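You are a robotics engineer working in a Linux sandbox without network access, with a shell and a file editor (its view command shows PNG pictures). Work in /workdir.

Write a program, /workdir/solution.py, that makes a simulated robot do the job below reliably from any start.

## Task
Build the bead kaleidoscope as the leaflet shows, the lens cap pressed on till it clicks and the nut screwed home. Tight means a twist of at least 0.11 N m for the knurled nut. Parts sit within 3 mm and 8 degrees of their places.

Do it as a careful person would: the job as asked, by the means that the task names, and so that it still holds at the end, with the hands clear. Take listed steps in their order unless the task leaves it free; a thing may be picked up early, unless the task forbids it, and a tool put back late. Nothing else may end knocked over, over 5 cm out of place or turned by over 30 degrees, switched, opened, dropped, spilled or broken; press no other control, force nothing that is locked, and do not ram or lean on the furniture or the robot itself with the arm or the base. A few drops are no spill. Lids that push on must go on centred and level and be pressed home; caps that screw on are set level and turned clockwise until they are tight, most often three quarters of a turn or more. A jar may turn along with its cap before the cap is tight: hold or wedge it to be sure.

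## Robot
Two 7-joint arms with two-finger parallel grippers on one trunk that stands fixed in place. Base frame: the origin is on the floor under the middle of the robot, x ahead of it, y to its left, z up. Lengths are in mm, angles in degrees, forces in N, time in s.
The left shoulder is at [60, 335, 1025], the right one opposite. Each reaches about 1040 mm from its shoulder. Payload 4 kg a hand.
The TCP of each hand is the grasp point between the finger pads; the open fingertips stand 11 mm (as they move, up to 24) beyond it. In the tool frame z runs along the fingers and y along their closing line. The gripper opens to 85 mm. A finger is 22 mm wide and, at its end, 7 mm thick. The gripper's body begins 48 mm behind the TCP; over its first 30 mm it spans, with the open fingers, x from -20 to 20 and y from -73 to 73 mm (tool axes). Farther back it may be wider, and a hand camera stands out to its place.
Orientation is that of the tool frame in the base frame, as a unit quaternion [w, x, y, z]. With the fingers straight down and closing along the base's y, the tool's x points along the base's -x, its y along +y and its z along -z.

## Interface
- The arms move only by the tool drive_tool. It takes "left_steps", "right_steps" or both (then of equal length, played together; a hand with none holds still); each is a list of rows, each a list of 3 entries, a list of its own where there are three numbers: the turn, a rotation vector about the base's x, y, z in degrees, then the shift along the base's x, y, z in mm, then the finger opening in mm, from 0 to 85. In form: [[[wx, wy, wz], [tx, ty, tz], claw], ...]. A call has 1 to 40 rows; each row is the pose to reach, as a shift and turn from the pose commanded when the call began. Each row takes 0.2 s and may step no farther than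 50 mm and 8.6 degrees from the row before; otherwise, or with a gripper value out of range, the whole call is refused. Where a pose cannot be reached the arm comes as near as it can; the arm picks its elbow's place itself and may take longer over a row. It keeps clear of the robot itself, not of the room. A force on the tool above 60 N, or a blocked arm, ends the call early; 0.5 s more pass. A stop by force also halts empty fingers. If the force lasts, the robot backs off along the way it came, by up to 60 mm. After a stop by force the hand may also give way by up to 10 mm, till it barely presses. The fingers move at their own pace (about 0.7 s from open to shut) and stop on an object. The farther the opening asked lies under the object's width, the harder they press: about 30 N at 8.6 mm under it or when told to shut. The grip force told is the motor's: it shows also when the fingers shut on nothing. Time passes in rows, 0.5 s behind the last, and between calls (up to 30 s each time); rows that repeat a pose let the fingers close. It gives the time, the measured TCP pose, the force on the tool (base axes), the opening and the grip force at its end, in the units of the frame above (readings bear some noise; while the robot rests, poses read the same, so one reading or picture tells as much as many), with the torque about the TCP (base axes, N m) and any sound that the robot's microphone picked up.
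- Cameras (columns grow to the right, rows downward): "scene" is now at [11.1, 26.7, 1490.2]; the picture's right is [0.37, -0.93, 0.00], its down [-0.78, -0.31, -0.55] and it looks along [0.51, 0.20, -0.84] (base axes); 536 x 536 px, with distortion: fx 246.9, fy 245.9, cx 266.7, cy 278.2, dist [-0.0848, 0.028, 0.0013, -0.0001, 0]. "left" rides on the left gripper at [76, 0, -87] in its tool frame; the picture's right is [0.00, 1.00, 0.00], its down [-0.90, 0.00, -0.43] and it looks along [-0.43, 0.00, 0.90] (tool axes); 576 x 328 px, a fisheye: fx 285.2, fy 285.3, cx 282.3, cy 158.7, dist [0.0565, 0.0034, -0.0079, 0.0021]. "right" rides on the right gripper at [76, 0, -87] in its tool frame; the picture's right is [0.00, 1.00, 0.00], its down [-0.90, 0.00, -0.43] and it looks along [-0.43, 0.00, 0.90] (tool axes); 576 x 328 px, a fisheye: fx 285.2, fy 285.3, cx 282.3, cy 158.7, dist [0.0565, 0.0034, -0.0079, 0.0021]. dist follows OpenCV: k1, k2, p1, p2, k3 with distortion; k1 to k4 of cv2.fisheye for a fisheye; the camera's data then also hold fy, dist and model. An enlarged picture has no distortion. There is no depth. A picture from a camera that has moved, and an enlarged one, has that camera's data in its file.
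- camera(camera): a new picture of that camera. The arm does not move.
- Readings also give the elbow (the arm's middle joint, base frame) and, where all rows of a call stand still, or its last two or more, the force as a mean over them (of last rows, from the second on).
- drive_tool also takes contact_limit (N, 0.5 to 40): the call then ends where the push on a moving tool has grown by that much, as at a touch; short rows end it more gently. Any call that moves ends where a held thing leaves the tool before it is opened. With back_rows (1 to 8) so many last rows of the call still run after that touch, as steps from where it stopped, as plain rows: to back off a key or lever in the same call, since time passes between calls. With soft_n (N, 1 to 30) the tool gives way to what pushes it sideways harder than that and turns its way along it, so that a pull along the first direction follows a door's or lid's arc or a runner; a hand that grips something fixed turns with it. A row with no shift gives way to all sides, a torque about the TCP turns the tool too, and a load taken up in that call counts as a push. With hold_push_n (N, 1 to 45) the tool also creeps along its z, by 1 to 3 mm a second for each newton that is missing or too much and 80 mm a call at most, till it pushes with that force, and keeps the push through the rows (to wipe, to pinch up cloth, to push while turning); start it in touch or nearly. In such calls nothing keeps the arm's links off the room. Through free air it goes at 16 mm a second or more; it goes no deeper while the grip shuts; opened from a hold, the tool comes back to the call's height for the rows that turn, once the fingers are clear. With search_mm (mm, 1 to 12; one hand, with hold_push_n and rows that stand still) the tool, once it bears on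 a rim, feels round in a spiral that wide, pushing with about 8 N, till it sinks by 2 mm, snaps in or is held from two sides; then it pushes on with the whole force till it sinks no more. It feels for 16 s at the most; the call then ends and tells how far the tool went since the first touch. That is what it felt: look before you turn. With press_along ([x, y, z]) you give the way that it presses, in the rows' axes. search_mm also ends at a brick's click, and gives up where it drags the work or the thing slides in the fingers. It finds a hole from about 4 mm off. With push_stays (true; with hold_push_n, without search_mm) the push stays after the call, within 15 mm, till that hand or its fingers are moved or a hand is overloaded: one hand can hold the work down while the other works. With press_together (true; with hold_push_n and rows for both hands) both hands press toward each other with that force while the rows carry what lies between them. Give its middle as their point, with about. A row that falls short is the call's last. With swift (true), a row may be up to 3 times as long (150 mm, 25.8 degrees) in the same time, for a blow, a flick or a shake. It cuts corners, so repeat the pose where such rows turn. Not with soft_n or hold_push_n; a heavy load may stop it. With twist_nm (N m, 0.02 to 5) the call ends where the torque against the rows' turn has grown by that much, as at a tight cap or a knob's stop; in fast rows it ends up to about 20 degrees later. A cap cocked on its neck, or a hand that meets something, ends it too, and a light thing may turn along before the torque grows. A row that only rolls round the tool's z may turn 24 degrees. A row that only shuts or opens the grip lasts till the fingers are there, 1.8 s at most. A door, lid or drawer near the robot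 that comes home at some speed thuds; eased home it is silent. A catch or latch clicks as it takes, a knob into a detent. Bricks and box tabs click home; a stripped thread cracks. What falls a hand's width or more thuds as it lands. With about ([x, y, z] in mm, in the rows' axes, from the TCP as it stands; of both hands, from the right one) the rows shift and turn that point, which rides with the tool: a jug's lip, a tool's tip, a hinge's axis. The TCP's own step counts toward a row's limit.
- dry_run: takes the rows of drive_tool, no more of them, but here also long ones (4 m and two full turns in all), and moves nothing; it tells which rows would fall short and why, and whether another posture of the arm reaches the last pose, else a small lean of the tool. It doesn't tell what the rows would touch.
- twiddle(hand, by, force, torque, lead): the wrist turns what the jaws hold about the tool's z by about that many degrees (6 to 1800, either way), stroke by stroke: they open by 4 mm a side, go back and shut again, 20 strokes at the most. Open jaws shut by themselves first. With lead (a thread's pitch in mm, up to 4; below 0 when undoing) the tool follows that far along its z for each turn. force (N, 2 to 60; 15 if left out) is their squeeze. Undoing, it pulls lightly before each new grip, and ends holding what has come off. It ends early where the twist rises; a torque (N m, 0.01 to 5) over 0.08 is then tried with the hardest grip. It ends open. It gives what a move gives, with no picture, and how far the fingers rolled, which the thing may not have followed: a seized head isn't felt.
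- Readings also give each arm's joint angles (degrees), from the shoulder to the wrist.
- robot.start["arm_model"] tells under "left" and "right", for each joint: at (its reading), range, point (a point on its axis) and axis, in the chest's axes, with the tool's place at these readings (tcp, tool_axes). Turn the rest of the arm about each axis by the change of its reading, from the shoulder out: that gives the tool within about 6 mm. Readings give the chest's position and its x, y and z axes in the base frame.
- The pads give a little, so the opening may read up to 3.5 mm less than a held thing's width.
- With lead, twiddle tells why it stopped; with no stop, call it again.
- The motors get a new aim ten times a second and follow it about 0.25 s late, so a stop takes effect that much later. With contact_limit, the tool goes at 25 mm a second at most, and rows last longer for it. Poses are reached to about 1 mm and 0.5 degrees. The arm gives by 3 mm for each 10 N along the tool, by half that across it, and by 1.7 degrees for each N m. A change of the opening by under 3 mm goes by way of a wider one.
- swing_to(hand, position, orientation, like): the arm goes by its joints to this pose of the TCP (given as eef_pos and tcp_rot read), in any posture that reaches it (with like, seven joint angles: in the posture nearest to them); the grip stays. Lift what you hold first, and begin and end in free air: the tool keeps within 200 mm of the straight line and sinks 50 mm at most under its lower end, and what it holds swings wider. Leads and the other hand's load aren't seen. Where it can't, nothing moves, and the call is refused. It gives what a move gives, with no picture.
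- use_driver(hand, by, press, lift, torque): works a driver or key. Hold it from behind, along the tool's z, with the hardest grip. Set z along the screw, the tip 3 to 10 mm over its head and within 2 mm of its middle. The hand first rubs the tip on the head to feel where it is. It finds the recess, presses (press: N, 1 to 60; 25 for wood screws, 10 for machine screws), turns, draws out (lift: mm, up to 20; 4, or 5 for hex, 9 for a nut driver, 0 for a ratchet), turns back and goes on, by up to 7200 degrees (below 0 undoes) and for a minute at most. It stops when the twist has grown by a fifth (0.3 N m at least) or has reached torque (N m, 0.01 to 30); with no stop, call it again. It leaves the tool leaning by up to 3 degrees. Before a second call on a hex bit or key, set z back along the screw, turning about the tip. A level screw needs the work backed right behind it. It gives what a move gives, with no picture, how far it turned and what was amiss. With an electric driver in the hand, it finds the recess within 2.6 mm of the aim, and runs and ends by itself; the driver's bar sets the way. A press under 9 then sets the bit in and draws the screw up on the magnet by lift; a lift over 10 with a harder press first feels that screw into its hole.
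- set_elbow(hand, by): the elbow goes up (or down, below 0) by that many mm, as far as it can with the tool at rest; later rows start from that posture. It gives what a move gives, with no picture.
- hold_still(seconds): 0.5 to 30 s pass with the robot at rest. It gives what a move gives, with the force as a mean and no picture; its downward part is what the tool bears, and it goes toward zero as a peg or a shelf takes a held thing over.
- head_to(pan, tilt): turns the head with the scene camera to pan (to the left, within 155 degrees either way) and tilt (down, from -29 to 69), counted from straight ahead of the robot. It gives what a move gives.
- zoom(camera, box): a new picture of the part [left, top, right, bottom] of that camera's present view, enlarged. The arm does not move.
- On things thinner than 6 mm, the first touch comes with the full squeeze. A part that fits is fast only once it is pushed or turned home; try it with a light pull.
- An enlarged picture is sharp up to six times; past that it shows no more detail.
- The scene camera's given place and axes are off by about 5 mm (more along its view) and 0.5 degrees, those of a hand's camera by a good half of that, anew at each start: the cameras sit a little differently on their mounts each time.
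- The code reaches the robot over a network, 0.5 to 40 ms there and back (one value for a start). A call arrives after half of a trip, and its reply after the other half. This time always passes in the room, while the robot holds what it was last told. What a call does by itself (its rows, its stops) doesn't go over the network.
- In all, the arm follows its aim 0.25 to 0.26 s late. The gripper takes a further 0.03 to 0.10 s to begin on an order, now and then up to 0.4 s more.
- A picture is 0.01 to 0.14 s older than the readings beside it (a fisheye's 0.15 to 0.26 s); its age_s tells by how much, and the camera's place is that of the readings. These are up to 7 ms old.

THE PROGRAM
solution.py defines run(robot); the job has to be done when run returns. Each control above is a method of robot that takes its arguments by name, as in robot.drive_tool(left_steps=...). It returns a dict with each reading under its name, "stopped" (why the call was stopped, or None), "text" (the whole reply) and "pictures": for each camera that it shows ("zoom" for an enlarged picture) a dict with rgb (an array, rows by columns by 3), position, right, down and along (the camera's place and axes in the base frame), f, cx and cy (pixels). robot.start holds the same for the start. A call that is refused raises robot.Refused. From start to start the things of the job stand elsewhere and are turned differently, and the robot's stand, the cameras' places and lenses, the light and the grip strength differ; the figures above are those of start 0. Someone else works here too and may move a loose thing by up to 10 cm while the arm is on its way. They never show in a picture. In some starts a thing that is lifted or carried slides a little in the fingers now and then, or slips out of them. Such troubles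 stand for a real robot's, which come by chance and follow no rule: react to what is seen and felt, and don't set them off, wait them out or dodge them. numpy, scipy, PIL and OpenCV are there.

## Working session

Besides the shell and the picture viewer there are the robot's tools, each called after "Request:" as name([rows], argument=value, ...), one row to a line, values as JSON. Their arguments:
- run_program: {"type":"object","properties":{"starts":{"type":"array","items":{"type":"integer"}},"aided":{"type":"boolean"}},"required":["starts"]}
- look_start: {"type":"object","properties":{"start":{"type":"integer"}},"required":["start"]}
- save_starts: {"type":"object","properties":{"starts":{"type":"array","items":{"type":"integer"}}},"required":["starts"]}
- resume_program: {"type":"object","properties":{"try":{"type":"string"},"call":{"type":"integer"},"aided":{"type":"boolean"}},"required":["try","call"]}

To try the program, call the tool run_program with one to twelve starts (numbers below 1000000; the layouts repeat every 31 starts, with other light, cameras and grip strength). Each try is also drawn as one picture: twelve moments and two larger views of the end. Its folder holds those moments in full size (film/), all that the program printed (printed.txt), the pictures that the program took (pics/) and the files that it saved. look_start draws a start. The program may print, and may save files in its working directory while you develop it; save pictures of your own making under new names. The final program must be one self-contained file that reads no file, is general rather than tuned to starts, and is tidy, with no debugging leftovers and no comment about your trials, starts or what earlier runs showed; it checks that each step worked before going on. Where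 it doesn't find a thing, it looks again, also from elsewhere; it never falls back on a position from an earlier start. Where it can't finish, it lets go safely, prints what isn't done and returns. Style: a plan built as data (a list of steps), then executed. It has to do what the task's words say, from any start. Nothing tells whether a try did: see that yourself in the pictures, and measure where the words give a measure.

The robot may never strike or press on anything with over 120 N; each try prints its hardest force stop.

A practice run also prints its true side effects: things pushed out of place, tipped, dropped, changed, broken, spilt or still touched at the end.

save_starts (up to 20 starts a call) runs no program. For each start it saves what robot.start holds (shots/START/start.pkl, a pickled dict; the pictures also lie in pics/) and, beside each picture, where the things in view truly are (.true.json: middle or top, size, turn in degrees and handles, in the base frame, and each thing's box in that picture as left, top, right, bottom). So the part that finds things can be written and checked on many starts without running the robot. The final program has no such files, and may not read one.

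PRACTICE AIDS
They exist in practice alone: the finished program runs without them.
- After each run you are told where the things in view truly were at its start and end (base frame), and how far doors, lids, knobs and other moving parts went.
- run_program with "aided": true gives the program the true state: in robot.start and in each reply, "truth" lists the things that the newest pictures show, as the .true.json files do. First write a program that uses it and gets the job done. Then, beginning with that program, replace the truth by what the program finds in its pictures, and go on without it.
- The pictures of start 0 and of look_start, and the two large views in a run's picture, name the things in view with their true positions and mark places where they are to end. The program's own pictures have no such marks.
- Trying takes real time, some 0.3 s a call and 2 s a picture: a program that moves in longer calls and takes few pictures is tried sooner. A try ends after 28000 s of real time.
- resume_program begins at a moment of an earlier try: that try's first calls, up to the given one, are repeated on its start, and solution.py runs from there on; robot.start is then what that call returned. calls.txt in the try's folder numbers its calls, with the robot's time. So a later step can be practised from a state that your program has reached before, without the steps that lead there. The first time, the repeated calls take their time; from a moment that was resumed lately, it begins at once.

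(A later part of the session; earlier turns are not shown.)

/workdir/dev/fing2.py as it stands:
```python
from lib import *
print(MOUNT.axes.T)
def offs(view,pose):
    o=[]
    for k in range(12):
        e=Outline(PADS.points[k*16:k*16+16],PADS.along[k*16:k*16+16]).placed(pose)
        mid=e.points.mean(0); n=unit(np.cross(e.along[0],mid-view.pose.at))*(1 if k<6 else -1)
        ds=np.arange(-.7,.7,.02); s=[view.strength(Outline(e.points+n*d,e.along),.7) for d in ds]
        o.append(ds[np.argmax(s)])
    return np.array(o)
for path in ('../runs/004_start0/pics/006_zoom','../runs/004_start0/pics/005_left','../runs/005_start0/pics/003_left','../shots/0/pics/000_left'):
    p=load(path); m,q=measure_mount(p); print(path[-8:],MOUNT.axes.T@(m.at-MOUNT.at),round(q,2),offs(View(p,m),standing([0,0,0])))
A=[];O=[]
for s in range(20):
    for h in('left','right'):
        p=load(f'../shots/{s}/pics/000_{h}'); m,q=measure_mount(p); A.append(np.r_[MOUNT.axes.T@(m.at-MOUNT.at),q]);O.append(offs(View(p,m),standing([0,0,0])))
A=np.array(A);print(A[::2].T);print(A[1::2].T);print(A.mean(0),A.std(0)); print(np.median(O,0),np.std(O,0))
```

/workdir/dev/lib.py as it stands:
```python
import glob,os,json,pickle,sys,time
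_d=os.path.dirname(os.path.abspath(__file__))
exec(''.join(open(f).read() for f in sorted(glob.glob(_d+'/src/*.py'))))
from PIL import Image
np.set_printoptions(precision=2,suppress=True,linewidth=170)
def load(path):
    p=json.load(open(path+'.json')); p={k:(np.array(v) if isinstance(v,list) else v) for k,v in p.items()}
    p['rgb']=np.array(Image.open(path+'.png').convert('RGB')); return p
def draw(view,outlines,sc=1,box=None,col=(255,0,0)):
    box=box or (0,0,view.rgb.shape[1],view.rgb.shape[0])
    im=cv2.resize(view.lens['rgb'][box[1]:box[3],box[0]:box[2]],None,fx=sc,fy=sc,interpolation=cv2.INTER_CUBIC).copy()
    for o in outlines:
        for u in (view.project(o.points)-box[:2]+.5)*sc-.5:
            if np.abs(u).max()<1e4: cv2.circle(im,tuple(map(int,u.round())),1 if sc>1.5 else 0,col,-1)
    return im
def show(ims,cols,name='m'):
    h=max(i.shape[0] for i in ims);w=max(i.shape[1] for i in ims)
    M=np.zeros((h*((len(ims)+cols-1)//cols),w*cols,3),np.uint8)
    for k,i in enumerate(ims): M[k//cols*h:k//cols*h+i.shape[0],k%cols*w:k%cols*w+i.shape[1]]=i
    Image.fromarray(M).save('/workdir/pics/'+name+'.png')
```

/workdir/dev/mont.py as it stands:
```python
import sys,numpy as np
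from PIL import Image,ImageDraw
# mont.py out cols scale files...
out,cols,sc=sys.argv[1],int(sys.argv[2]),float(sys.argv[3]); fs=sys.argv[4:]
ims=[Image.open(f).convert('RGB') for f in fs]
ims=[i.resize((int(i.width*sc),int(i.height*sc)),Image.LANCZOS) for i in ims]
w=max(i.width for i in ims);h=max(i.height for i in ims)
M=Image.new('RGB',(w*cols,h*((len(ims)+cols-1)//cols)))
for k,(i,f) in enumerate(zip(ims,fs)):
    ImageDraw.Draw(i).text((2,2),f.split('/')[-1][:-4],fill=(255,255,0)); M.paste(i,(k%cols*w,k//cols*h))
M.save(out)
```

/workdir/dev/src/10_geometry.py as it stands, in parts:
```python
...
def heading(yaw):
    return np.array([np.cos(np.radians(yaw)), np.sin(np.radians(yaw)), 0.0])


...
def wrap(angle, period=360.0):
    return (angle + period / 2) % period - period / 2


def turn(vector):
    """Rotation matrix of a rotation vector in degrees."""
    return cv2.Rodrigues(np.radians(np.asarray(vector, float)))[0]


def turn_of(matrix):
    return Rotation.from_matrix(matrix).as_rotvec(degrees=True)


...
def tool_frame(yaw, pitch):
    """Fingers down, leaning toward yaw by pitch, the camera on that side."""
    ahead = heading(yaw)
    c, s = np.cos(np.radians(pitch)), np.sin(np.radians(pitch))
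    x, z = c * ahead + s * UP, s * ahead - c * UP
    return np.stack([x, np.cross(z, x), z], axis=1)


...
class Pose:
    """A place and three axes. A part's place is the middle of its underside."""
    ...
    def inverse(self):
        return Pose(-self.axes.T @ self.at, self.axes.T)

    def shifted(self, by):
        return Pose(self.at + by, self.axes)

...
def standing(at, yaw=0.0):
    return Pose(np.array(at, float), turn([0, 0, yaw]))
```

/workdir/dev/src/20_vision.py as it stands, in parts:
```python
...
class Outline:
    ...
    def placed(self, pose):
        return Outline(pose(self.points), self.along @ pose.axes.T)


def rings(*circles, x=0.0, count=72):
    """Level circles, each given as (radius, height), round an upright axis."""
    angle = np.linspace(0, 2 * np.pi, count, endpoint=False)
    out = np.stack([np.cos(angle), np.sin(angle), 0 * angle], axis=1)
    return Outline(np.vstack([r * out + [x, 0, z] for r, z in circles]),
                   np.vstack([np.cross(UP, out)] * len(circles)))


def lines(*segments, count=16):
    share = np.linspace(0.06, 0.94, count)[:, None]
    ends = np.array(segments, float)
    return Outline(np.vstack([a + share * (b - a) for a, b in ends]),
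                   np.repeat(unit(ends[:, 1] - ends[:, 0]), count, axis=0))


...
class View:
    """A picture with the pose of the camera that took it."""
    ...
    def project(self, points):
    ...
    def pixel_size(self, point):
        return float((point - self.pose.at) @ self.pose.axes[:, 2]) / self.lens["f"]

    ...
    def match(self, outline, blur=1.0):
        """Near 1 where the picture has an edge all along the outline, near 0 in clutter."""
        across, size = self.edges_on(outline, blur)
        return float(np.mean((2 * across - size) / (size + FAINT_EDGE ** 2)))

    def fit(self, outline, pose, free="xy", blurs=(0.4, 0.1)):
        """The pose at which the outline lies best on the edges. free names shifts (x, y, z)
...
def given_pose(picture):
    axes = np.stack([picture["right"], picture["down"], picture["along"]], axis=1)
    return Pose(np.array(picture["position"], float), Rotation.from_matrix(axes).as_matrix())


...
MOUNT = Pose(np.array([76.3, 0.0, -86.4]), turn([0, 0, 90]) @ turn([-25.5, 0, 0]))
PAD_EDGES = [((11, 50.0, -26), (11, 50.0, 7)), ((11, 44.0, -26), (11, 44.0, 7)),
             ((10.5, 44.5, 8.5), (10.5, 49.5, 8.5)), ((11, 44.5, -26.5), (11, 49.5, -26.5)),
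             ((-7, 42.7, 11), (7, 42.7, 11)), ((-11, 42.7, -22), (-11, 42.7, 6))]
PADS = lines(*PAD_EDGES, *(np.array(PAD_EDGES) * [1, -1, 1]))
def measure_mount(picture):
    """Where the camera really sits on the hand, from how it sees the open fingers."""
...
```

```bash
cd /workdir/dev && sed -i 's/(11, 50.0, -26), (11, 50.0, 7)), ((11, 44.0, -26), (11, 44.0, 7)/(11, 49.55, -26), (11, 49.55, 7)), ((11, 44.35, -26), (11, 44.35, 7)/; s/((-7, 42.7, 11), (7, 42.7, 11)), ((-11, 42.7, -22), (-11, 42.7, 6))/((-7, 42.75, 11), (7, 42.75, 11)), ((-11, 42.8, -22), (-11, 42.8, 6))/' src/20_vision.py && python3 fing2.py | tail -2
cat > m1.py <<'E'
import pickle,time
np.set_printoptions(precision=2,suppress=True,linewidth=170)
def tri_outline(z):
    v=[13.28*heading(a)+[0,0,z] for a in (0,120,240)]
    return lines((v[0],v[1]),(v[1],v[2]),(v[2],v[0]))
AX=28.6
OUT=dict(cap=rings((20.5,11),(19.6,12),(13.8,12),(13.1,11.3)),collar=rings((6.5,14),(4.1,14),(3.3,13.2)),
 nut=rings((12.95,14.2),(12.15,15),(4.28,15),(3.35,14.1)),wheel=rings((38,5),(36,5),(9,17),(4.25,17),(3.3,16.1)),
 mouth=rings((17.2,99),(15.2,99),(14.05,97.8)),tip=rings((1.9,157),(2.8,156),count=36),prism=tri_outline(78))
def reach(g): return float(np.interp(g,[0,14,28,40,56,70,85],[23.8,24.2,23.7,22.4,19.5,15.8,10.8]))
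class B:
    def __init__(s,robot):
        s.r=robot; s.last=dict(robot.start); s.grip={h:min(85,robot.start[h+'_gripper_width']) for h in('left','right')}
        s.truth={t['name']:t for t in robot.start.get('truth',[])}; s.log=[]
    def upd(s,r):
        s.last.update(r)
        for t in r.get('truth',[]): s.truth[t['name']]=t
        return r
    def pose(s,h='left'):
        q=s.last[h+'_tcp_rot']; return Pose(np.array(s.last[h+'_eef_pos'],float),Rotation.from_quat([*q[1:],q[0]]).as_matrix())
    def move(s,goal=None,grip=None,step=40,rot=8,hold=0,h='left',**kw):
        if grip is not None: s.grip[h]=grip
        goal=goal or s.pose(h)
        while True:
            now=s.pose(h); d=goal.at-now.at; w=turn_of(goal.axes@now.axes.T)
            n=int(max(1,np.ceil(np.linalg.norm(d)/step),np.ceil(np.linalg.norm(w)/rot))); m=min(n,40-hold)
            rows=[[(w*k/n).tolist(),(d*k/n).tolist(),float(s.grip[h])] for k in range(1,m+1)]
            r=s.upd(s.r.drive_tool(**{h+'_steps':rows+[rows[-1]]*hold},**kw))
            if m==n or r['stopped']: return r
    def settle(s,goal,h='left'):
        o=[]
        for k in range(5):
            s.move(goal,step=10,h=h); e=s.pose(h).at-goal.at; o.append(np.r_[e,np.linalg.norm(turn_of(s.pose(h).axes@goal.axes.T))])
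            if np.linalg.norm(e)<.3: break
        print('   settle',*o)
    def shut(s,g,h='left'):
        s.grip[h]=g; r=s.upd(s.r.drive_tool(**{h+'_steps':[[[0,0,0],[0,0,0],float(g)]]*3}))
        print('   grip',g,r[h+'_gripper_width'],r[h+'_grasp_force'],r[h+'_contact_force'])
    def zoom(s,pts,margin=8):
        v=View(s.fish,s.pose()*s.mount); uv=v.project(pts); lo,hi=uv.min(0)-margin,uv.max(0)+margin
        c=(lo+hi)/2; half=max(48,(hi-lo).max()/2); lo=np.clip(c-half,0,[576,328]); hi=np.clip(c+half,0,[576,328])
        p=s.upd(s.r.zoom(camera='left',box=[int(x) for x in (*lo,*hi)]))['pictures']['zoom']
        g=given_pose(p)*MOUNT.inverse(); 
        v=View(p,(g*s.mount).shifted(-s.delta)); s.log.append((v.pose.at,v.pose.axes,s.pose().at,s.pose().axes,dict(s.truth))); pickle.dump(s.log,open('log.pkl','wb'))
        return v
    def say(s,t,*names):
        r=s.last; print(t,'t',r['t'],s.pose().at,'F',r['left_contact_force'],'T',r['left_wrist_torque'],'w',r['left_gripper_width'],(r['stopped'] or '')[:90],[l for l in r['text'].split('\n') if 'sound' in l or 'hear' in l or 'click' in l],
            *[(n,s.truth[n]['centre'],s.truth[n]['yaw'],s.truth[n]['tilt']) for n in names])
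def locate(v,out,pose,span=4,free='xyz',yaws=(0,)):
    st=np.arange(-span,span+.01,.8)
    g=max((Pose(pose.at+[x,y,0],turn([0,0,a])@pose.axes) for x in st for y in st for a in yaws),key=lambda p:v.match(out.placed(p),.5/v.pixel_size(pose.at)))
    p=v.fit(out,g,free,(.4,.2,.1)); return p,v.match(out.placed(p))
def grasp_pose(at,yaw,pitch,low,width):
    c,s=np.cos(np.radians(pitch)),np.sin(np.radians(pitch)); L=reach(width); d=max(5,11-.3*pitch)
    return Pose(at+UP*(low+L*c+11*s)-heading(yaw)*(L*s-11*c+d),tool_frame(yaw,pitch))
HIGH=950
def travel(b,goal):
    now=b.pose()
    if now.at[2]<HIGH-5: b.move(Pose(np.r_[now.at[:2],HIGH],now.axes))
    b.move(Pose(np.r_[goal.at[:2],max(HIGH,goal.at[2])],goal.axes))
def pick(b,name,kind,yaw,pitch,low,width):
    t=b.truth[name]; at=np.array([*t['centre'][:2],t['foot_top_z'][0]],float); py=t['yaw']
    if kind=='prism': at-=3.3*heading(py)
    if kind=='mouth': at-=1.85*heading(py)
    g=grasp_pose(at,yaw,pitch,low,width); travel(b,g); b.move(g.shifted(UP*(65 if kind=='mouth' else 30)),grip=width+16,hold=2)
    out=OUT[kind]; v=b.zoom(standing(at)(out.points))
    p,q=locate(v,out,standing(at,py),3,'xyzc' if kind=='prism' else 'xyz'); print(name,'seen',p.at,round(p.yaw,1),round(q,2),'true',at)
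    p=v.fit(out,standing(np.r_[p.at[:2],at[2]],p.yaw),'xyc' if kind=='prism' else 'xy'); print('   z fixed',p.at)
    c=p.at+(3.3*heading(p.yaw) if kind=='prism' else 0)
    if kind=='prism': yaw=yaw+wrap(p.yaw+90-yaw,60); c=p.at+3.3*heading(max((p.yaw+k for k in(0,120,240)),key=lambda a:abs(np.sin(np.radians(a-yaw)))))
    g=grasp_pose(c,yaw,pitch,low,width); b.settle(g.shifted(UP*(low<20 and 17 or 18))); b.move(g,step=4,contact_limit=4); b.say(' down'); b.shut(max(0,width-10))
    held=b.pose().inverse()*p
    b.move(b.pose().shifted(UP*25),step=8); b.say(' lifted',name)
    return held
def run(robot):
    b=B(robot); b.fish=robot.start['pictures']['left']
    b.mount,q=measure_mount(b.fish); b.delta=(given_pose(b.fish)*MOUNT.inverse()).at-b.pose().at; print('delta',b.delta)
    b.upd(robot.swing_to(hand='left',position=[560,330,980],orientation=np.roll(Rotation.from_matrix(tool_frame(0,25)).as_quat(),1).tolist(),like=[0,10,0,100,0,45,0]))
    TU='kaleidoscope tube'
    held=pick(b,TU,'mouth',35,15,86,34.4)
    spot=standing([650,230,739],25); g=spot*held.inverse()
    b.move(g.shifted(UP*25),step=15); b.move(g.shifted(-UP*2),step=4,contact_limit=3); b.say('set',TU); b.shut(50); b.move(b.pose().shifted(UP*70),step=15); b.say('up',TU)
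    def approach(name,kind,held,target,bottom,back,pitch,yaw=25,tk='mouth',tz=0):
        "target: xyz of tube foot or axle foot"
        axes=tool_frame(yaw,pitch); g=Pose(target+UP*(bottom+12)-heading(yaw)*back-axes@held.at,axes)
        travel(b,g.shifted(UP*60)); b.move(g,step=25,hold=2)
        out=OUT[kind]; tp=standing(target+UP*tz); guess=b.pose()*held
        top=out.points[out.points[:,:2].__pow__(2).sum(1)<22**2]
        v=b.zoom(np.vstack([guess(top),tp(OUT[tk].points[OUT[tk].points[:,:2].__pow__(2).sum(1)<22**2]),target+UP*bottom]))
        p,q=locate(v,out,guess,3,'xyzc' if kind=='prism' else 'xyz'); print(name,'held',p.at-guess.at,round(q,2),'tool',b.pose().inverse()(p.at))
        pt=v.fit(out,p,'xyzab',(.2,.1)); print('   with tilt',pt.at-guess.at,pt.axes[:,2]*57.3)
        t,q=locate(v,OUT[tk],tp,3,'xy'); print('   target',t.at,round(q,2),'free z',v.fit(OUT[tk],t,'xyz',(.2,.1)).at)
        if bottom>150 and tk!='tip':
            t,q=locate(v,OUT['tip'],standing(t.at-UP*tz),.8,'xy'); print('   tip',t.at,round(q,2))
        target=np.r_[t.at[:2],target[2]]
        g=b.pose().shifted(target+UP*(bottom+3)-p.at); b.move(g.shifted(UP*7),step=15); b.settle(g)
        return g,target
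    # prism
    held=pick(b,'mirror prism','prism',0,25,63,20)
    g,axis=approach('mirror prism','prism',held,spot.at,99,32,25)
    for d in (10,30,62): b.move(g.shifted(-UP*d),step=4,contact_limit=3); b.say(' in','mirror prism',TU)
    b.shut(34); b.move(b.pose().shifted(UP*70),step=15); b.say('up','mirror prism',TU)
    # cap
    held=pick(b,'lens cap','cap',0,25,2,41)
    g,axis=approach('lens cap','cap',held,axis,99,42,25)
    b.move(g.shifted(-UP*14),step=1,contact_limit=3); b.say(' on','lens cap',TU)
    for k in range(12):
        r=b.move(Pose(b.pose().at-UP*1.5,b.pose().axes),step=.5,hold=2); b.say(' press','lens cap')
        if r['left_contact_force'][2]>35 or 'click' in r['text']: print(r['text'][-300:]); break
    b.move(b.pose().shifted(UP*3),step=1); b.say(' eased')
    b.shut(55); b.move(b.pose().shifted(UP*70),step=15); b.say('up','lens cap',TU)
    ax=axis+AX*heading(b.truth[TU]['yaw'])
    for name,kind,low,width,back,seat,tk,tz,yaw in (('spacer collar','collar',1.5,13,14,96.5,'tip',0,0),('blue bead wheel','wheel',8,18,48,110.5,'collar',96.5,-5),('red bead wheel','wheel',8,18,48,127.5,'wheel',110.5,-15)):
        held=pick(b,name,kind,yaw,25,low,width)
        g,ax=approach(name,kind,held,ax,157,back,25,tk=tk,tz=tz)
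        for d in (8,18,160-seat-(8 if kind=='collar' else -3)): b.move(g.shifted(-UP*d),step=3,contact_limit=3); b.say(' on',name,TU)
        b.shut(width+12); b.move(b.pose().shifted(UP*70),step=15); b.say('up',name,TU)
    held=pick(b,'knurled nut','nut',20,0,2,26)
    travel(b,Pose(ax+[-30,0,220],tool_frame(25,0)))
    # right hand
    axes=tool_frame(45,68); g=Pose(axis+UP*48-axes[:,2]*8,axes)
    b.upd(robot.swing_to(hand='right',position=(g.at-axes[:,2]*130+UP*30).tolist(),orientation=np.roll(Rotation.from_matrix(axes).as_quat(),1).tolist(),like=[45,65,0,90,0,-40,0]))
    print(b.last['right_joint angles'],b.pose('right').at)
    b.move(g.shifted(-axes[:,2]*60),h='right',grip=60); b.move(g,h='right',step=8,contact_limit=5); b.settle(g,'right'); b.shut(20,'right'); b.say('held',TU)
    g,ax=approach('knurled nut','nut',held,ax,157,18,0,tk='wheel',tz=127.5)
    b.move(g.shifted(-UP*14),step=1,contact_limit=3); b.say(' on','knurled nut',TU)
    b.upd(robot.zoom(camera='scene',box=[240,190,330,280]))
E
cat src/*.py m1.py > ../solution.py
```

```text
[-0.03  0.29 -0.07  0.84] [1.72 1.37 3.   0.03]
[ 0.04  0.    0.   -0.04 -0.05 -0.04  0.04 -0.02  0.15 -0.01  0.06  0.  ] [0.05 0.06 0.24 0.16 0.12 0.08 0.04 0.05 0.2  0.3  0.19 0.06]
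```

Request:
run_program(starts=[0], aided=true)

```text
start 0: the program ran to its end; ended at 237 s after 194 calls; force stops 0; side effects: scope tube is still touched; scope nut is still touched; picture: runs/006_start0/film.png
truly, at the start (base frame, mm): kaleidoscope tube middle [697.0, 292.0, 817.0], turned 35.0 degrees; mirror prism middle [635.0, 332.0, 778.0], turned 157.0 degrees; spacer collar middle [710.0, 368.0, 746.0], turned 74.0 degrees; blue bead wheel middle [823.0, 212.0, 747.0], turned 1.0 degrees; red bead wheel middle [741.0, 120.0, 747.0], turned -141.0 degrees; lens cap middle [590.0, 394.0, 745.0], turned 38.0 degrees; knurled nut middle [458.0, 442.0, 746.0], turned 115.0 degrees
truly, at the end (base frame, mm): kaleidoscope tube middle [652.0, 229.0, 817.0], turned 31.0 degrees; mirror prism middle [647.0, 227.0, 798.0], turned -179.0 degrees; spacer collar middle [674.0, 243.0, 844.0], turned 93.0 degrees; blue bead wheel middle [674.0, 242.0, 859.0], turned 30.0 degrees; red bead wheel middle [674.0, 243.0, 876.0], turned -101.0 degrees; lens cap middle [650.0, 228.0, 836.0], turned 65.0 degrees; knurled nut middle [674.0, 243.0, 899.0], turned 120.0 degrees; blue bead board middle [663.0, 325.0, 742.0], turned -47.0 degrees; kaleidoscope leaflet middle [889.0, 490.0, 863.0], turned -39.0 degrees
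 [ 0.24 -0.88  0.66  0.  ] [-0.16  0.02 -0.54  0.  ] [ 0.44 -0.48 -0.84  0.  ]
 on t 186.5 [670.6 240.1 925.9] F [-0.4, -0.9, -0.7] T [0.02, 0.03, -0.01] w 18.2  [] ('red bead wheel', [675.0, 242.0, 900.0], -100.0, 0) ('kaleidoscope tube', [652.0, 228.0, 817.0], 31.0, 0)
 on t 187.9 [671.  239.3 916.3] F [-1.2, -0.1, -0.1] T [0.0, 0.01, 0.01] w 18.2  [] ('red bead wheel', [675.0, 242.0, 890.0], -100.0, 0) ('kaleidoscope tube', [652.0, 228.0, 817.0], 31.0, 0)
 on t 189.9 [670.2 240.2 902.5] F [0.2, -0.9, 0.3] T [-0.02, -0.03, 0.01] w 18.2 stopped in row 7 (left hand): the force on the tool changed by as much as was asked; the c [] ('red bead wheel', [675.0, 242.0, 876.0], -100.0, 0) ('kaleidoscope tube', [652.0, 228.0, 817.0], 31.0, 0)
   grip 30 30.7 0.0 [-1.1, 0.5, -0.1]
up t 192.7 [669.6 240.6 971.4] F [1.1, 0.7, -1.1] T [0.01, 0.01, -0.02] w 30.7  [] ('red bead wheel', [675.0, 242.0, 876.0], -100.0, 0) ('kaleidoscope tube', [652.0, 228.0, 817.0], 31.0, 0)
knurled nut seen [458.24 442.42 739.69] 115.0 0.77 true [458. 442. 739.]
   z fixed [457.85 442.28 739.  ]
   settle [-1.55 -0.08  0.23  0.17] [ 0.35  0.52 -0.07  0.45] [ 0.25  0.62 -0.07  0.17] [-1.05 -0.08 -0.07  0.48] [1.05 0.82 0.43 0.17]
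 down t 202.1 [457.3 441.1 763.8] F [-0.3, -0.5, 0.1] T [0.0, 0.0, 0.0] w 42.3  []
   grip 16 26.3 26.6 [0.4, -0.6, 2.8]
 lifted t 204.9 [458.  441.7 789.8] F [-1.0, 0.1, -0.9] T [-0.02, -0.01, 0.02] w 26.3  [] ('knurled nut', [458.0, 441.0, 770.0], 115.0, 0)
[26.9, 53.6, -20.9, 115.6, -1.7, -54.7, 18.3] [559.1 137.3 868.3]
   settle [ 0.58 -0.31  1.1   0.45] [-0.72  0.79 -0.6   0.16] [ 0.58 -0.31 -0.4   0.14] [-0.32 -0.41 -0.2   0.14] [0.38 0.89 0.2  0.16]
   grip 20 33.4 30.0 [-0.7, -1.4, -0.7]
held t 225.8 [645.6 243.  959.4] F [-0.5, 0.5, 0.2] T [-0.01, -0.02, -0.01] w 26.3  [] ('kaleidoscope tube', [652.0, 228.0, 817.0], 31.0, 0)
knurled nut held [ 0.3  -0.68  0.22] 0.76 tool [-0.4   0.2  26.29]
   with tilt [ 0.66 -0.64  0.54] [-0.72  0.7  57.29]
   target [673.81 242.14 866.5 ] 0.54 free z [674.4  242.52 867.64]
   tip [674.8  242.21 739.  ] 0.61
   settle [ 0.32  1.44 -1.29  0.18] [-0.08 -0.26  0.71  0.11] [ 0.32  0.44 -0.69  0.38] [-0.48 -0.96  0.51  0.32] [ 0.62  0.74 -0.09  0.43]
 on t 237.3 [674.9 243.3 918.5] F [-0.1, -0.4, 0.1] T [0.05, 0.04, -0.02] w 26.3 stopped in row 10 (left hand): the force on the tool changed by as much as was asked; the  [] ('knurled nut', [674.0, 243.0, 899.0], 120.0, 0) ('kaleidoscope tube', [652.0, 229.0, 817.0], 31.0, 0)
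```

```bash
cd /workdir; d=$(ls -d runs/* | tail -1); echo $d; cut -c1-330 $d/printed.txt | sed 's/the force on the tool changed by as much as was asked.*\[\]/CONTACT/; s/kaleidoscope //g'
```

```text
runs/006_start0
delta [-0.95 -0.95  0.96]
tube seen [695.59 290.84 738.7 ] 35.0 0.92 true [695.48 290.94 739.  ]
   z fixed [695.65 290.9  739.  ]
   settle [ 1.05 -0.55 -2.17  0.16] [ 0.05 -0.45  0.83  0.16] [ 0.55  1.15 -0.67  0.37] [-1.15 -0.95  0.73  0.5 ] [ 1.05 -0.35 -0.67  0.15]
 down t 17.4 [693.5 290.1 851.3] F [0.5, 0.4, 0.3] T [-0.02, 0.02, 0.02] w 50.3  []
   grip 24.4 34.6 29.0 [-0.8, 0.4, 0.3]
 lifted t 20.0 [694.2 290.2 876.4] F [-0.3, -0.4, -4.8] T [-0.01, 0.02, -0.01] w 34.6  [] ('tube', [696.0, 292.0, 842.0], 35.0, 0)
set t 23.9 [648.1 229.  851.5] F [0.9, -0.3, -4.2] T [0.0, -0.05, -0.01] w 34.6 stopped in row 7 (left hand): CONTACT ('tube', [651.0, 230.0, 817.0], 25.0, 0)
   grip 50 50.4 0.1 [-0.4, 0.1, -0.9]
up t 26.7 [648.2 229.1 923.1] F [0.0, -0.9, 1.0] T [-0.01, -0.06, -0.02] w 50.4  [] ('tube', [651.0, 230.0, 817.0], 25.0, 0)
mirror prism seen [639.69 329.93 742.14] 157.2 0.89 true [638.04 330.71 739.  ]
   z fixed [638.86 329.95 739.  ]
   settle [-0.45  0.38  0.61  0.19] [-0.15 -0.62  0.41  0.21] [0.75 0.78 0.41 0.44] [-1.25  0.18  0.61  0.36] [ 0.75 -0.82 -0.99  0.38]
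 down t 35.8 [634.4 326.9 827.8] F [0.0, 0.6, -0.9] T [0.02, 0.03, -0.02] w 36.4  []
   grip 10 19.9 25.8 [0.5, 0.6, 0.6]
 lifted t 38.6 [634.1 326.8 853.5] F [0.4, -0.4, -1.6] T [-0.06, 0.02, 0.01] w 19.9  [] ('mirror prism', [635.0, 332.0, 804.0], 157.0, 0)
mirror prism held [-1.48  1.05 -0.08] 0.73 tool [-34.41  -4.24  82.25]
   with tilt [-1.64  2.1  -1.9 ] [ 0.18 -1.14 57.29]
   target [650.09 229.4  739.  ] 0.91 free z [650.09 229.39 738.06]
   settle [-0.6  -1.02 -0.79  0.  ] [0.1  0.78 0.31 0.  ] [-0.5  -1.02  0.51  0.  ] [0.3  0.38 0.21 0.  ] [-0.9   0.08 -0.39  0.  ]
 in t 48.7 [649.2 225.3 921. ] F [0.0, 1.1, -0.5] T [0.01, 0.01, 0.0] w 19.9  [] ('mirror prism', [648.0, 230.0, 871.0], 175.0, 0) ('tube', [651.0, 230.0, 817.0], 25.0, 0)
 in t 50.4 [648.8 223.9 898.6] F [-0.8, 1.6, 0.2] T [0.04, 0.05, 0.02] w 19.9  [] ('mirror prism', [647.0, 229.0, 849.0], 175.0, 0) ('tube', [651.0, 230.0, 817.0], 25.0, 0)
 in t 52.5 [648.6 222.7 869.3] F [-0.4, -0.9, -0.3] T [-0.02, 0.02, -0.03] w 19.9  [] ('mirror prism', [648.0, 227.0, 819.0], 175.0, 0) ('tube', [651.0, 228.0, 817.0], 29.0, 0)
   grip 34 33.7 0.1 [-0.2, -0.3, -0.5]
up t 55.5 [648.  223.1 939.2] F [-0.3, -0.2, 0.2] T [0.01, 0.01, 0.04] w 33.7  [] ('mirror prism', [645.0, 226.0, 798.0], 180.0, 0) ('tube', [651.0, 228.0, 817.0], 29.0, 0)
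lens cap seen [589.87 393.41 739.41] 38.0 0.93 true [590. 393. 739.]
   z fixed [589.79 393.39 739.  ]
   settle [-0.37  0.21 -0.79  0.12] [-0.27 -0.69  0.11  0.12] [-0.37  0.31  0.11  0.12] [ 0.03 -0.49 -0.09  0.36] [ 0.13 -0.69  0.21  0.12]
 down t 65.3 [585.7 394.3 764.9] F [-0.2, -0.1, -0.3] T [-0.01, 0.02, 0.0] w 56.9  []
   grip 31 41.4 28.0 [0.2, -0.3, 0.6]
 lifted t 67.9 [585.8 394.3 789.3] F [0.4, -0.2, -0.3] T [0.0, -0.01, -0.01] w 41.4  [] ('lens cap', [590.0, 394.0, 770.0], 39.0, 0)
lens cap held [-0.37  1.04  0.43] 0.9 tool [-6.81 -0.2  24.81]
   with tilt [-0.2   1.05  0.6 ] [-0.66  0.   57.3 ]
   target [649.67 227.46 739.  ] 0.93 free z [649.66 227.45 739.15]
   settle [-0.11  0.64 -0.58  0.26] [ 0.09  0.44 -0.18  0.16] [-1.11  0.34 -0.38  0.16] [0.09 0.34 1.22 0.44] [ 0.49 -0.16  0.12  0.33]
 on t 79.3 [646.2 224.8 864.3] F [0.8, -0.3, 0.5] T [0.02, 0.03, 0.01] w 41.4 stopped in row 6 (left hand): CONTACT ('lens cap', [650.0, 227.0, 845.0], 64.0, 0) ('tube', [651.0, 228.0, 817.0], 29.0, 0)
 press t 80.8 [646.1 225.  864. ] F [-1.6, 1.0, 2.7] T [0.05, 0.09, 0.0] w 41.4  [] ('lens cap', [650.0, 227.0, 844.0], 64.0, 0)
 press t 82.3 [645.7 225.4 860.8] F [0.2, -0.7, 0.0] T [-0.02, 0.02, 0.01] w 41.4  [] ('lens cap', [649.0, 227.0, 841.0], 64.0, 0)
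 press t 83.8 [645.7 225.3 859.9] F [0.5, 0.2, -1.3] T [0.02, -0.01, -0.03] w 41.4  [] ('lens cap', [649.0, 227.0, 840.0], 64.0, 0)
 press t 85.3 [645.7 225.2 858.5] F [0.6, 0.3, 0.2] T [0.02, -0.04, 0.0] w 41.4  [] ('lens cap', [650.0, 227.0, 839.0], 64.0, 0)
 press t 86.8 [646.  225.3 857.1] F [0.0, 0.3, 0.6] T [0.03, -0.04, 0.01] w 41.4  [] ('lens cap', [650.0, 227.0, 838.0], 64.0, 0)
 press t 88.4 [646.  225.3 857. ] F [-1.9, 0.2, 4.2] T [0.05, 0.03, 0.01] w 41.4  [] ('lens cap', [650.0, 227.0, 837.0], 64.0, 0)
 press t 89.9 [646.2 225.2 857. ] F [-1.2, 1.1, 6.0] T [0.06, 0.04, 0.02] w 41.4  [] ('lens cap', [650.0, 227.0, 837.0], 64.0, 0)
 press t 91.4 [646.3 225.2 856.9] F [-2.5, -0.1, 7.8] T [-0.01, 0.01, -0.01] w 41.4  [] ('lens cap', [650.0, 227.0, 837.0], 64.0, 0)
 press t 92.9 [646.5 225.2 856.8] F [-2.7, 1.7, 10.2] T [0.07, 0.09, 0.03] w 41.4  [] ('lens cap', [650.0, 227.0, 837.0], 64.0, 0)
 press t 94.4 [646.  225.4 855.6] F [-2.4, 0.6, 9.2] T [0.1, 0.08, -0.04] w 41.4  ['heard: snap'] ('lens cap', [650.0, 227.0, 836.0], 64.0, 0)
 press t 95.9 [646.2 225.3 855.5] F [-3.9, 0.3, 13.4] T [0.06, 0.01, -0.02] w 41.4  [] ('lens cap', [650.0, 227.0, 836.0], 64.0, 0)
 press t 97.5 [646.4 225.3 855.5] F [-5.3, 1.1, 14.9] T [0.01, 0.06, 0.04] w 41.4  [] ('lens cap', [650.0, 227.0, 836.0], 64.0, 0)
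 eased t 98.6 [646.4 225.3 855.4] F [-2.4, 1.8, 11.1] T [0.04, -0.02, -0.03] w 41.4  []
   grip 55 55.0 0.1 [-1.2, -0.6, 0.2]
up t 102.0 [645.7 224.8 920.4] F [-0.4, -0.5, 0.2] T [0.02, 0.01, 0.02] w 55.0  [] ('lens cap', [650.0, 227.0, 836.0], 64.0, 0) ('tube', [651.0, 228.0, 817.0], 30.0, 0)
spacer collar seen [710.34 367.43 739.89] 74.0 0.65 true [710. 368. 739.]
   z fixed [710.19 367.41 739.  ]
   settle [-0.15 -0.81  0.34  0.07] [-0.15 -0.51  0.74  0.13] [ 0.15  0.49 -0.56  0.26] [ 0.25  0.19 -0.16  0.4 ] [-0.55 -0.51  0.84  0.23]
 down t 111.6 [704.8 366.6 767.6] F [-0.4, -0.8, 0.9] T [0.0, 0.0, -0.02] w 29.4  []
   grip 3 12.8 28.5 [-0.1, 0.1, 0.0]
 lifted t 114.6 [706.3 367.2 792.5] F [-0.2, 0.0, -0.1] T [0.01, 0.01, 0.03] w 12.8  [] ('spacer collar', [711.0, 367.0, 771.0], 72.0, 0)
spacer collar held [ 0.38 -0.67  1.01] 0.82 tool [-6.74 -0.04 27.41]
   with tilt [ 0.54 -0.47  1.29] [-0.63 -0.54 57.29]
   target [675.3  241.26 739.  ] 0.53 free z [675.27 241.24 738.38]
   settle [ 0.12 -0.35  0.61  0.  ] [ 0.12 -0.45 -0.29  0.  ] [ 1.32  0.05 -0.39  0.  ] [-0.48  0.45  0.71  0.  ] [-0.28  0.55 -0.49  0.  ]
 on t 124.8 [670.  238.5 918.6] F [-0.9, 0.1, 1.1] T [0.02, -0.04, 0.05] w 12.8  [] ('spacer collar', [675.0, 241.0, 897.0], 96.0, 0) ('tube', [651.0, 228.0, 817.0], 30.0, 0)
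 on t 126.2 [670.4 239.1 909. ] F [-0.6, -0.3, -0.2] T [0.01, 0.0, -0.01] w 12.8  [] ('spacer collar', [675.0, 241.0, 887.0], 96.0, 0) ('tube', [652.0, 228.0, 817.0], 30.0, 0)
 on t 129.3 [669.7 239.5 870.4] F [0.0, -0.2, -0.4] T [-0.03, 0.02, 0.0] w 12.8  [] ('spacer collar', [675.0, 242.0, 849.0], 96.0, 0) ('tube', [652.0, 228.0, 817.0], 30.0, 0)
   grip 25 24.8 0.0 [-0.1, 0.6, 1.0]
up t 132.1 [668.7 238.7 941.1] F [0.1, -0.1, -0.7] T [0.02, 0.02, 0.03] w 24.8  [] ('spacer collar', [675.0, 241.0, 844.0], 93.0, 0) ('tube', [652.0, 228.0, 817.0], 30.0, 0)
blue bead wheel seen [823.7  211.84 739.48] 1.0 0.85 true [823. 212. 739.]
   z fixed [823.62 211.85 739.  ]
   settle [0.55 0.59 1.15 0.24] [0.35 0.39 0.35 0.29] [-0.55  0.39 -0.25  0.45] [ 0.45 -0.31 -0.15  0.29] [-0.75 -0.71  1.15  0.56]
 down t 141.4 [818.9 212.4 773.9] F [-0.3, -0.3, 1.0] T [0.04, 0.01, 0.02] w 34.1  []
   grip 8 18.5 29.2 [0.1, 0.0, 0.1]
 lifted t 144.0 [818.8 212.8 798.2] F [-0.3, -0.6, 0.5] T [0.0, 0.03, 0.02] w 18.5  [] ('blue bead wheel', [823.0, 212.0, 772.0], 1.0, 0)
blue bead wheel held [-0.22 -0.01  0.33] 0.59 tool [-10.4    0.07  33.28]
   with tilt [-0.11 -0.03  0.05] [-0.65  0.14 57.3 ]
   target [675.33 241.86 835.5 ] 0.52 free z [675.15 241.8  837.6 ]
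   tip [675.23 241.64 739.  ] 0.69
   settle [0.44 0.52 0.82 0.16] [-0.46 -0.08 -0.48  0.16] [0.44 0.52 0.62 0.  ] [-0.66  0.12  0.02  0.16] [ 0.74 -0.88  0.02  0.  ]
 on t 156.5 [670.3 240.  925.8] F [0.6, -0.3, 0.1] T [-0.03, -0.01, 0.02] w 18.5  [] ('blue bead wheel', [674.0, 242.0, 899.0], 30.0, 0) ('tube', [652.0, 228.0, 817.0], 30.0, 0)
 on t 157.8 [671.7 240.5 915.4] F [-0.3, 0.0, -1.3] T [-0.04, 0.02, 0.0] w 18.5  [] ('blue bead wheel', [676.0, 243.0, 889.0], 30.0, 0) ('tube', [652.0, 228.0, 817.0], 31.0, 0)
 on t 160.7 [670.8 239.5 886. ] F [-0.1, 0.2, 0.5] T [0.03, 0.04, 0.04] w 18.5 stopped in row 12 (left hand): CONTACT ('blue bead wheel', [675.0, 241.0, 859.0], 30.0, 0) ('tube', [652.0, 228.0, 817.0], 31.0, 0)
   grip 30 29.6 0.0 [0.1, -0.5, -0.6]
up t 163.6 [670.4 241.  956.1] F [0.8, 0.6, -0.2] T [0.01, 0.04, 0.01] w 29.6  [] ('blue bead wheel', [675.0, 241.0, 859.0], 30.0, 0) ('tube', [652.0, 228.0, 817.0], 31.0, 0)
red bead wheel seen [741.63 119.84 739.3 ] -141.0 0.81 true [742. 120. 739.]
   z fixed [741.58 119.84 739.  ]
   settle [-0.26 -0.59  0.05  0.09] [ 0.74 -0.39 -0.25  0.17] [-0.96  1.21 -0.75  0.42] [ 0.04 -0.19  0.45  0.57] [ 0.34  0.41 -0.45  0.27]
 down t 172.5 [736.4 121.1 773.5] F [0.2, -0.2, -0.1] T [0.0, -0.01, 0.01] w 33.7  []
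   grip 8 18.2 29.7 [0.0, 1.3, -0.3]
 lifted t 175.5 [737.2 121.2 799.2] F [0.2, -0.2, -0.7] T [0.01, -0.01, 0.0] w 18.2  [] ('red bead wheel', [742.0, 120.0, 773.0], -140.0, 0)
red bead wheel held [ 0.04 -0.05  0.5 ] 0.62 tool [-9.78 -0.05 33.21]
   with tilt [ 0.15 -0.1   0.27] [-0.34  0.5  57.3 ]
   target [675.74 241.26 849.5 ] 0.51 free z [675.67 241.25 851.16]
   tip [674.93 242.11 739.  ] 0.47
   settle [0.34 0.92 1.06 0.  ] [-0.76  0.32 -0.14  0.  ] [ 0.24 -0.88  0.66  0.  ] [-0.16  0.02 -0.54  0.  ] [ 0.44 -0.48 -0.84  0.  ]
 on t 186.5 [670.6 240.1 925.9] F [-0.4, -0.9, -0.7] T [0.02, 0.03, -0.01] w 18.2  [] ('red bead wheel', [675.0, 242.0, 900.0], -100.0, 0) ('tube', [652.0, 228.0, 817.0], 31.0, 0)
 on t 187.9 [671.  239.3 916.3] F [-1.2, -0.1, -0.1] T [0.0, 0.01, 0.01] w 18.2  [] ('red bead wheel', [675.0, 242.0, 890.0], -100.0, 0) ('tube', [652.0, 228.0, 817.0], 31.0, 0)
 on t 189.9 [670.2 240.2 902.5] F [0.2, -0.9, 0.3] T [-0.02, -0.03, 0.01] w 18.2 stopped in row 7 (left hand): CONTACT ('red bead wheel', [675.0, 242.0, 876.0], -100.0, 0) ('tube', [652.0, 228.0, 817.0], 31.0, 0)
   grip 30 30.7 0.0 [-1.1, 0.5, -0.1]
up t 192.7 [669.6 240.6 971.4] F [1.1, 0.7, -1.1] T [0.01, 0.01, -0.02] w 30.7  [] ('red bead wheel', [675.0, 242.0, 876.0], -100.0, 0) ('tube', [652.0, 228.0, 817.0], 31.0, 0)
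knurled nut seen [458.24 442.42 739.69] 115.0 0.77 true [458. 442. 739.]
   z fixed [457.85 442.28 739.  ]
   settle [-1.55 -0.08  0.23  0.17] [ 0.35  0.52 -0.07  0.45] [ 0.25  0.62 -0.07  0.17] [-1.05 -0.08 -0.07  0.48] [1.05 0.82 0.43 0.17]
 down t 202.1 [457.3 441.1 763.8] F [-0.3, -0.5, 0.1] T [0.0, 0.0, 0.0] w 42.3  []
   grip 16 26.3 26.6 [0.4, -0.6, 2.8]
 lifted t 204.9 [458.  441.7 789.8] F [-1.0, 0.1, -0.9] T [-0.02, -0.01, 0.02] w 26.3  [] ('knurled nut', [458.0, 441.0, 770.0], 115.0, 0)
[26.9, 53.6, -20.9, 115.6, -1.7, -54.7, 18.3] [559.1 137.3 868.3]
   settle [ 0.58 -0.31  1.1   0.45] [-0.72  0.79 -0.6   0.16] [ 0.58 -0.31 -0.4   0.14] [-0.32 -0.41 -0.2   0.14] [0.38 0.89 0.2  0.16]
   grip 20 33.4 30.0 [-0.7, -1.4, -0.7]
held t 225.8 [645.6 243.  959.4] F [-0.5, 0.5, 0.2] T [-0.01, -0.02, -0.01] w 26.3  [] ('tube', [652.0, 228.0, 817.0], 31.0, 0)
knurled nut held [ 0.3  -0.68  0.22] 0.76 tool [-0.4   0.2  26.29]
   with tilt [ 0.66 -0.64  0.54] [-0.72  0.7  57.29]
   target [673.81 242.14 866.5 ] 0.54 free z [674.4  242.52 867.64]
   tip [674.8  242.21 739.  ] 0.61
   settle [ 0.32  1.44 -1.29  0.18] [-0.08 -0.26  0.71  0.11] [ 0.32  0.44 -0.69  0.38] [-0.48 -0.96  0.51  0.32] [ 0.62  0.74 -0.09  0.43]
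 on t 237.3 [674.9 243.3 918.5] F [-0.1, -0.4, 0.1] T [0.05, 0.04, -0.02] w 26.3 stopped in row 10 (left hand): CONTACT ('knurled nut', [674.0, 243.0, 899.0], 120.0, 0) ('tube', [652.0, 229.0, 817.0], 31.0, 0)
```

```bash
cd /workdir/runs/006_start0; tail -3 calls.txt; cd pics; ls *.png | tr '\n' ' '; f=($(ls *zoom.png)); python3 /workdir/dev/mont.py /workdir/pics/m.png 3 0.8 ${f[2]} ${f[4]} ${f[6]} ${f[8]} ${f[10]} ${f[12]} ${f[13]} ${f[0]} ${f[1]}
```

```text
192 234.7 s drive_tool
193 237.3 s drive_tool
194 237.3 s zoom
000_left.png 000_right.png 000_scene.png 005_zoom.png 025_zoom.png 039_zoom.png 057_zoom.png 071_zoom.png 103_zoom.png 117_zoom.png 134_zoom.png 148_zoom.png 164_zoom.png 177_zoom.png 193_zoom.png 218_zoom.png 226_zoom.png 
```

View /workdir/pics/m.png

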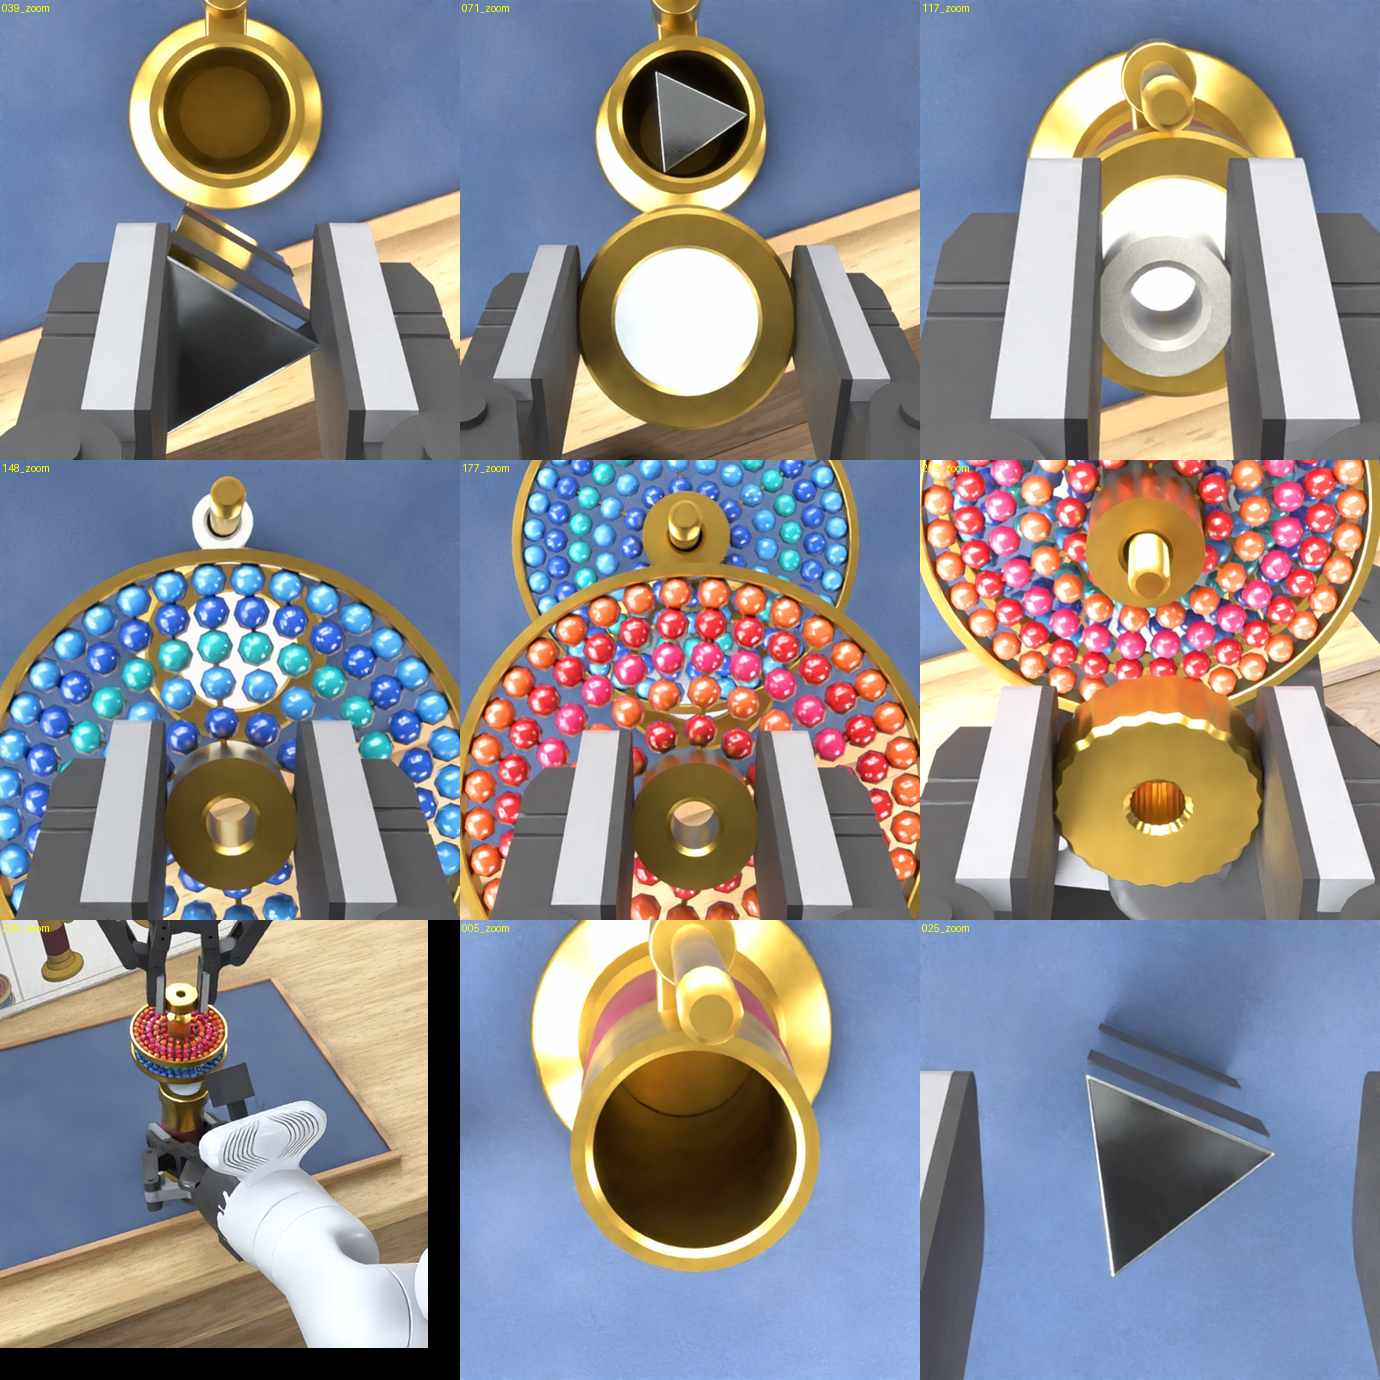

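```bash
cd /workdir/dev && cat > m2.py <<'E'
def run(robot):
    b=B(robot); b.grip={'left':16,'right':20}
    N='knurled nut';TU='kaleidoscope tube'
    def roll(a,n,**kw):
        r=b.upd(robot.drive_tool(left_steps=[[[0,0,-a*k/n],[0,0,0],b.grip['left']] for k in range(1,n+1)]+[[[0,0,-a],[0,0,0],b.grip['left']]]*3,**kw))
        b.say('roll %d yaw %.0f j7 %.0f'%(a,b.pose().yaw,r['left_joint angles'][6]),N,TU); return r
    print(b.last['left_joint angles'])
    for k in range(3): r=roll(50,5,hold_push_n=3,twist_nm=.15)
    print(r['text'][-500:])
    for k in range(4):
        r=b.upd(robot.twiddle(hand='left',by=360,force=25,torque=.15,lead=1.5)); b.say('twiddle yaw %.0f'%b.pose().yaw,N,TU); print(r['text'].split('head pan')[1])
        if 'twist' in r['text'].split('head pan')[1]: break
    b.upd(robot.zoom(camera='scene',box=[250,200,330,280]))
E
cat src/*.py m1.py m2.py > ../solution.py
```

```text
(no output)
```

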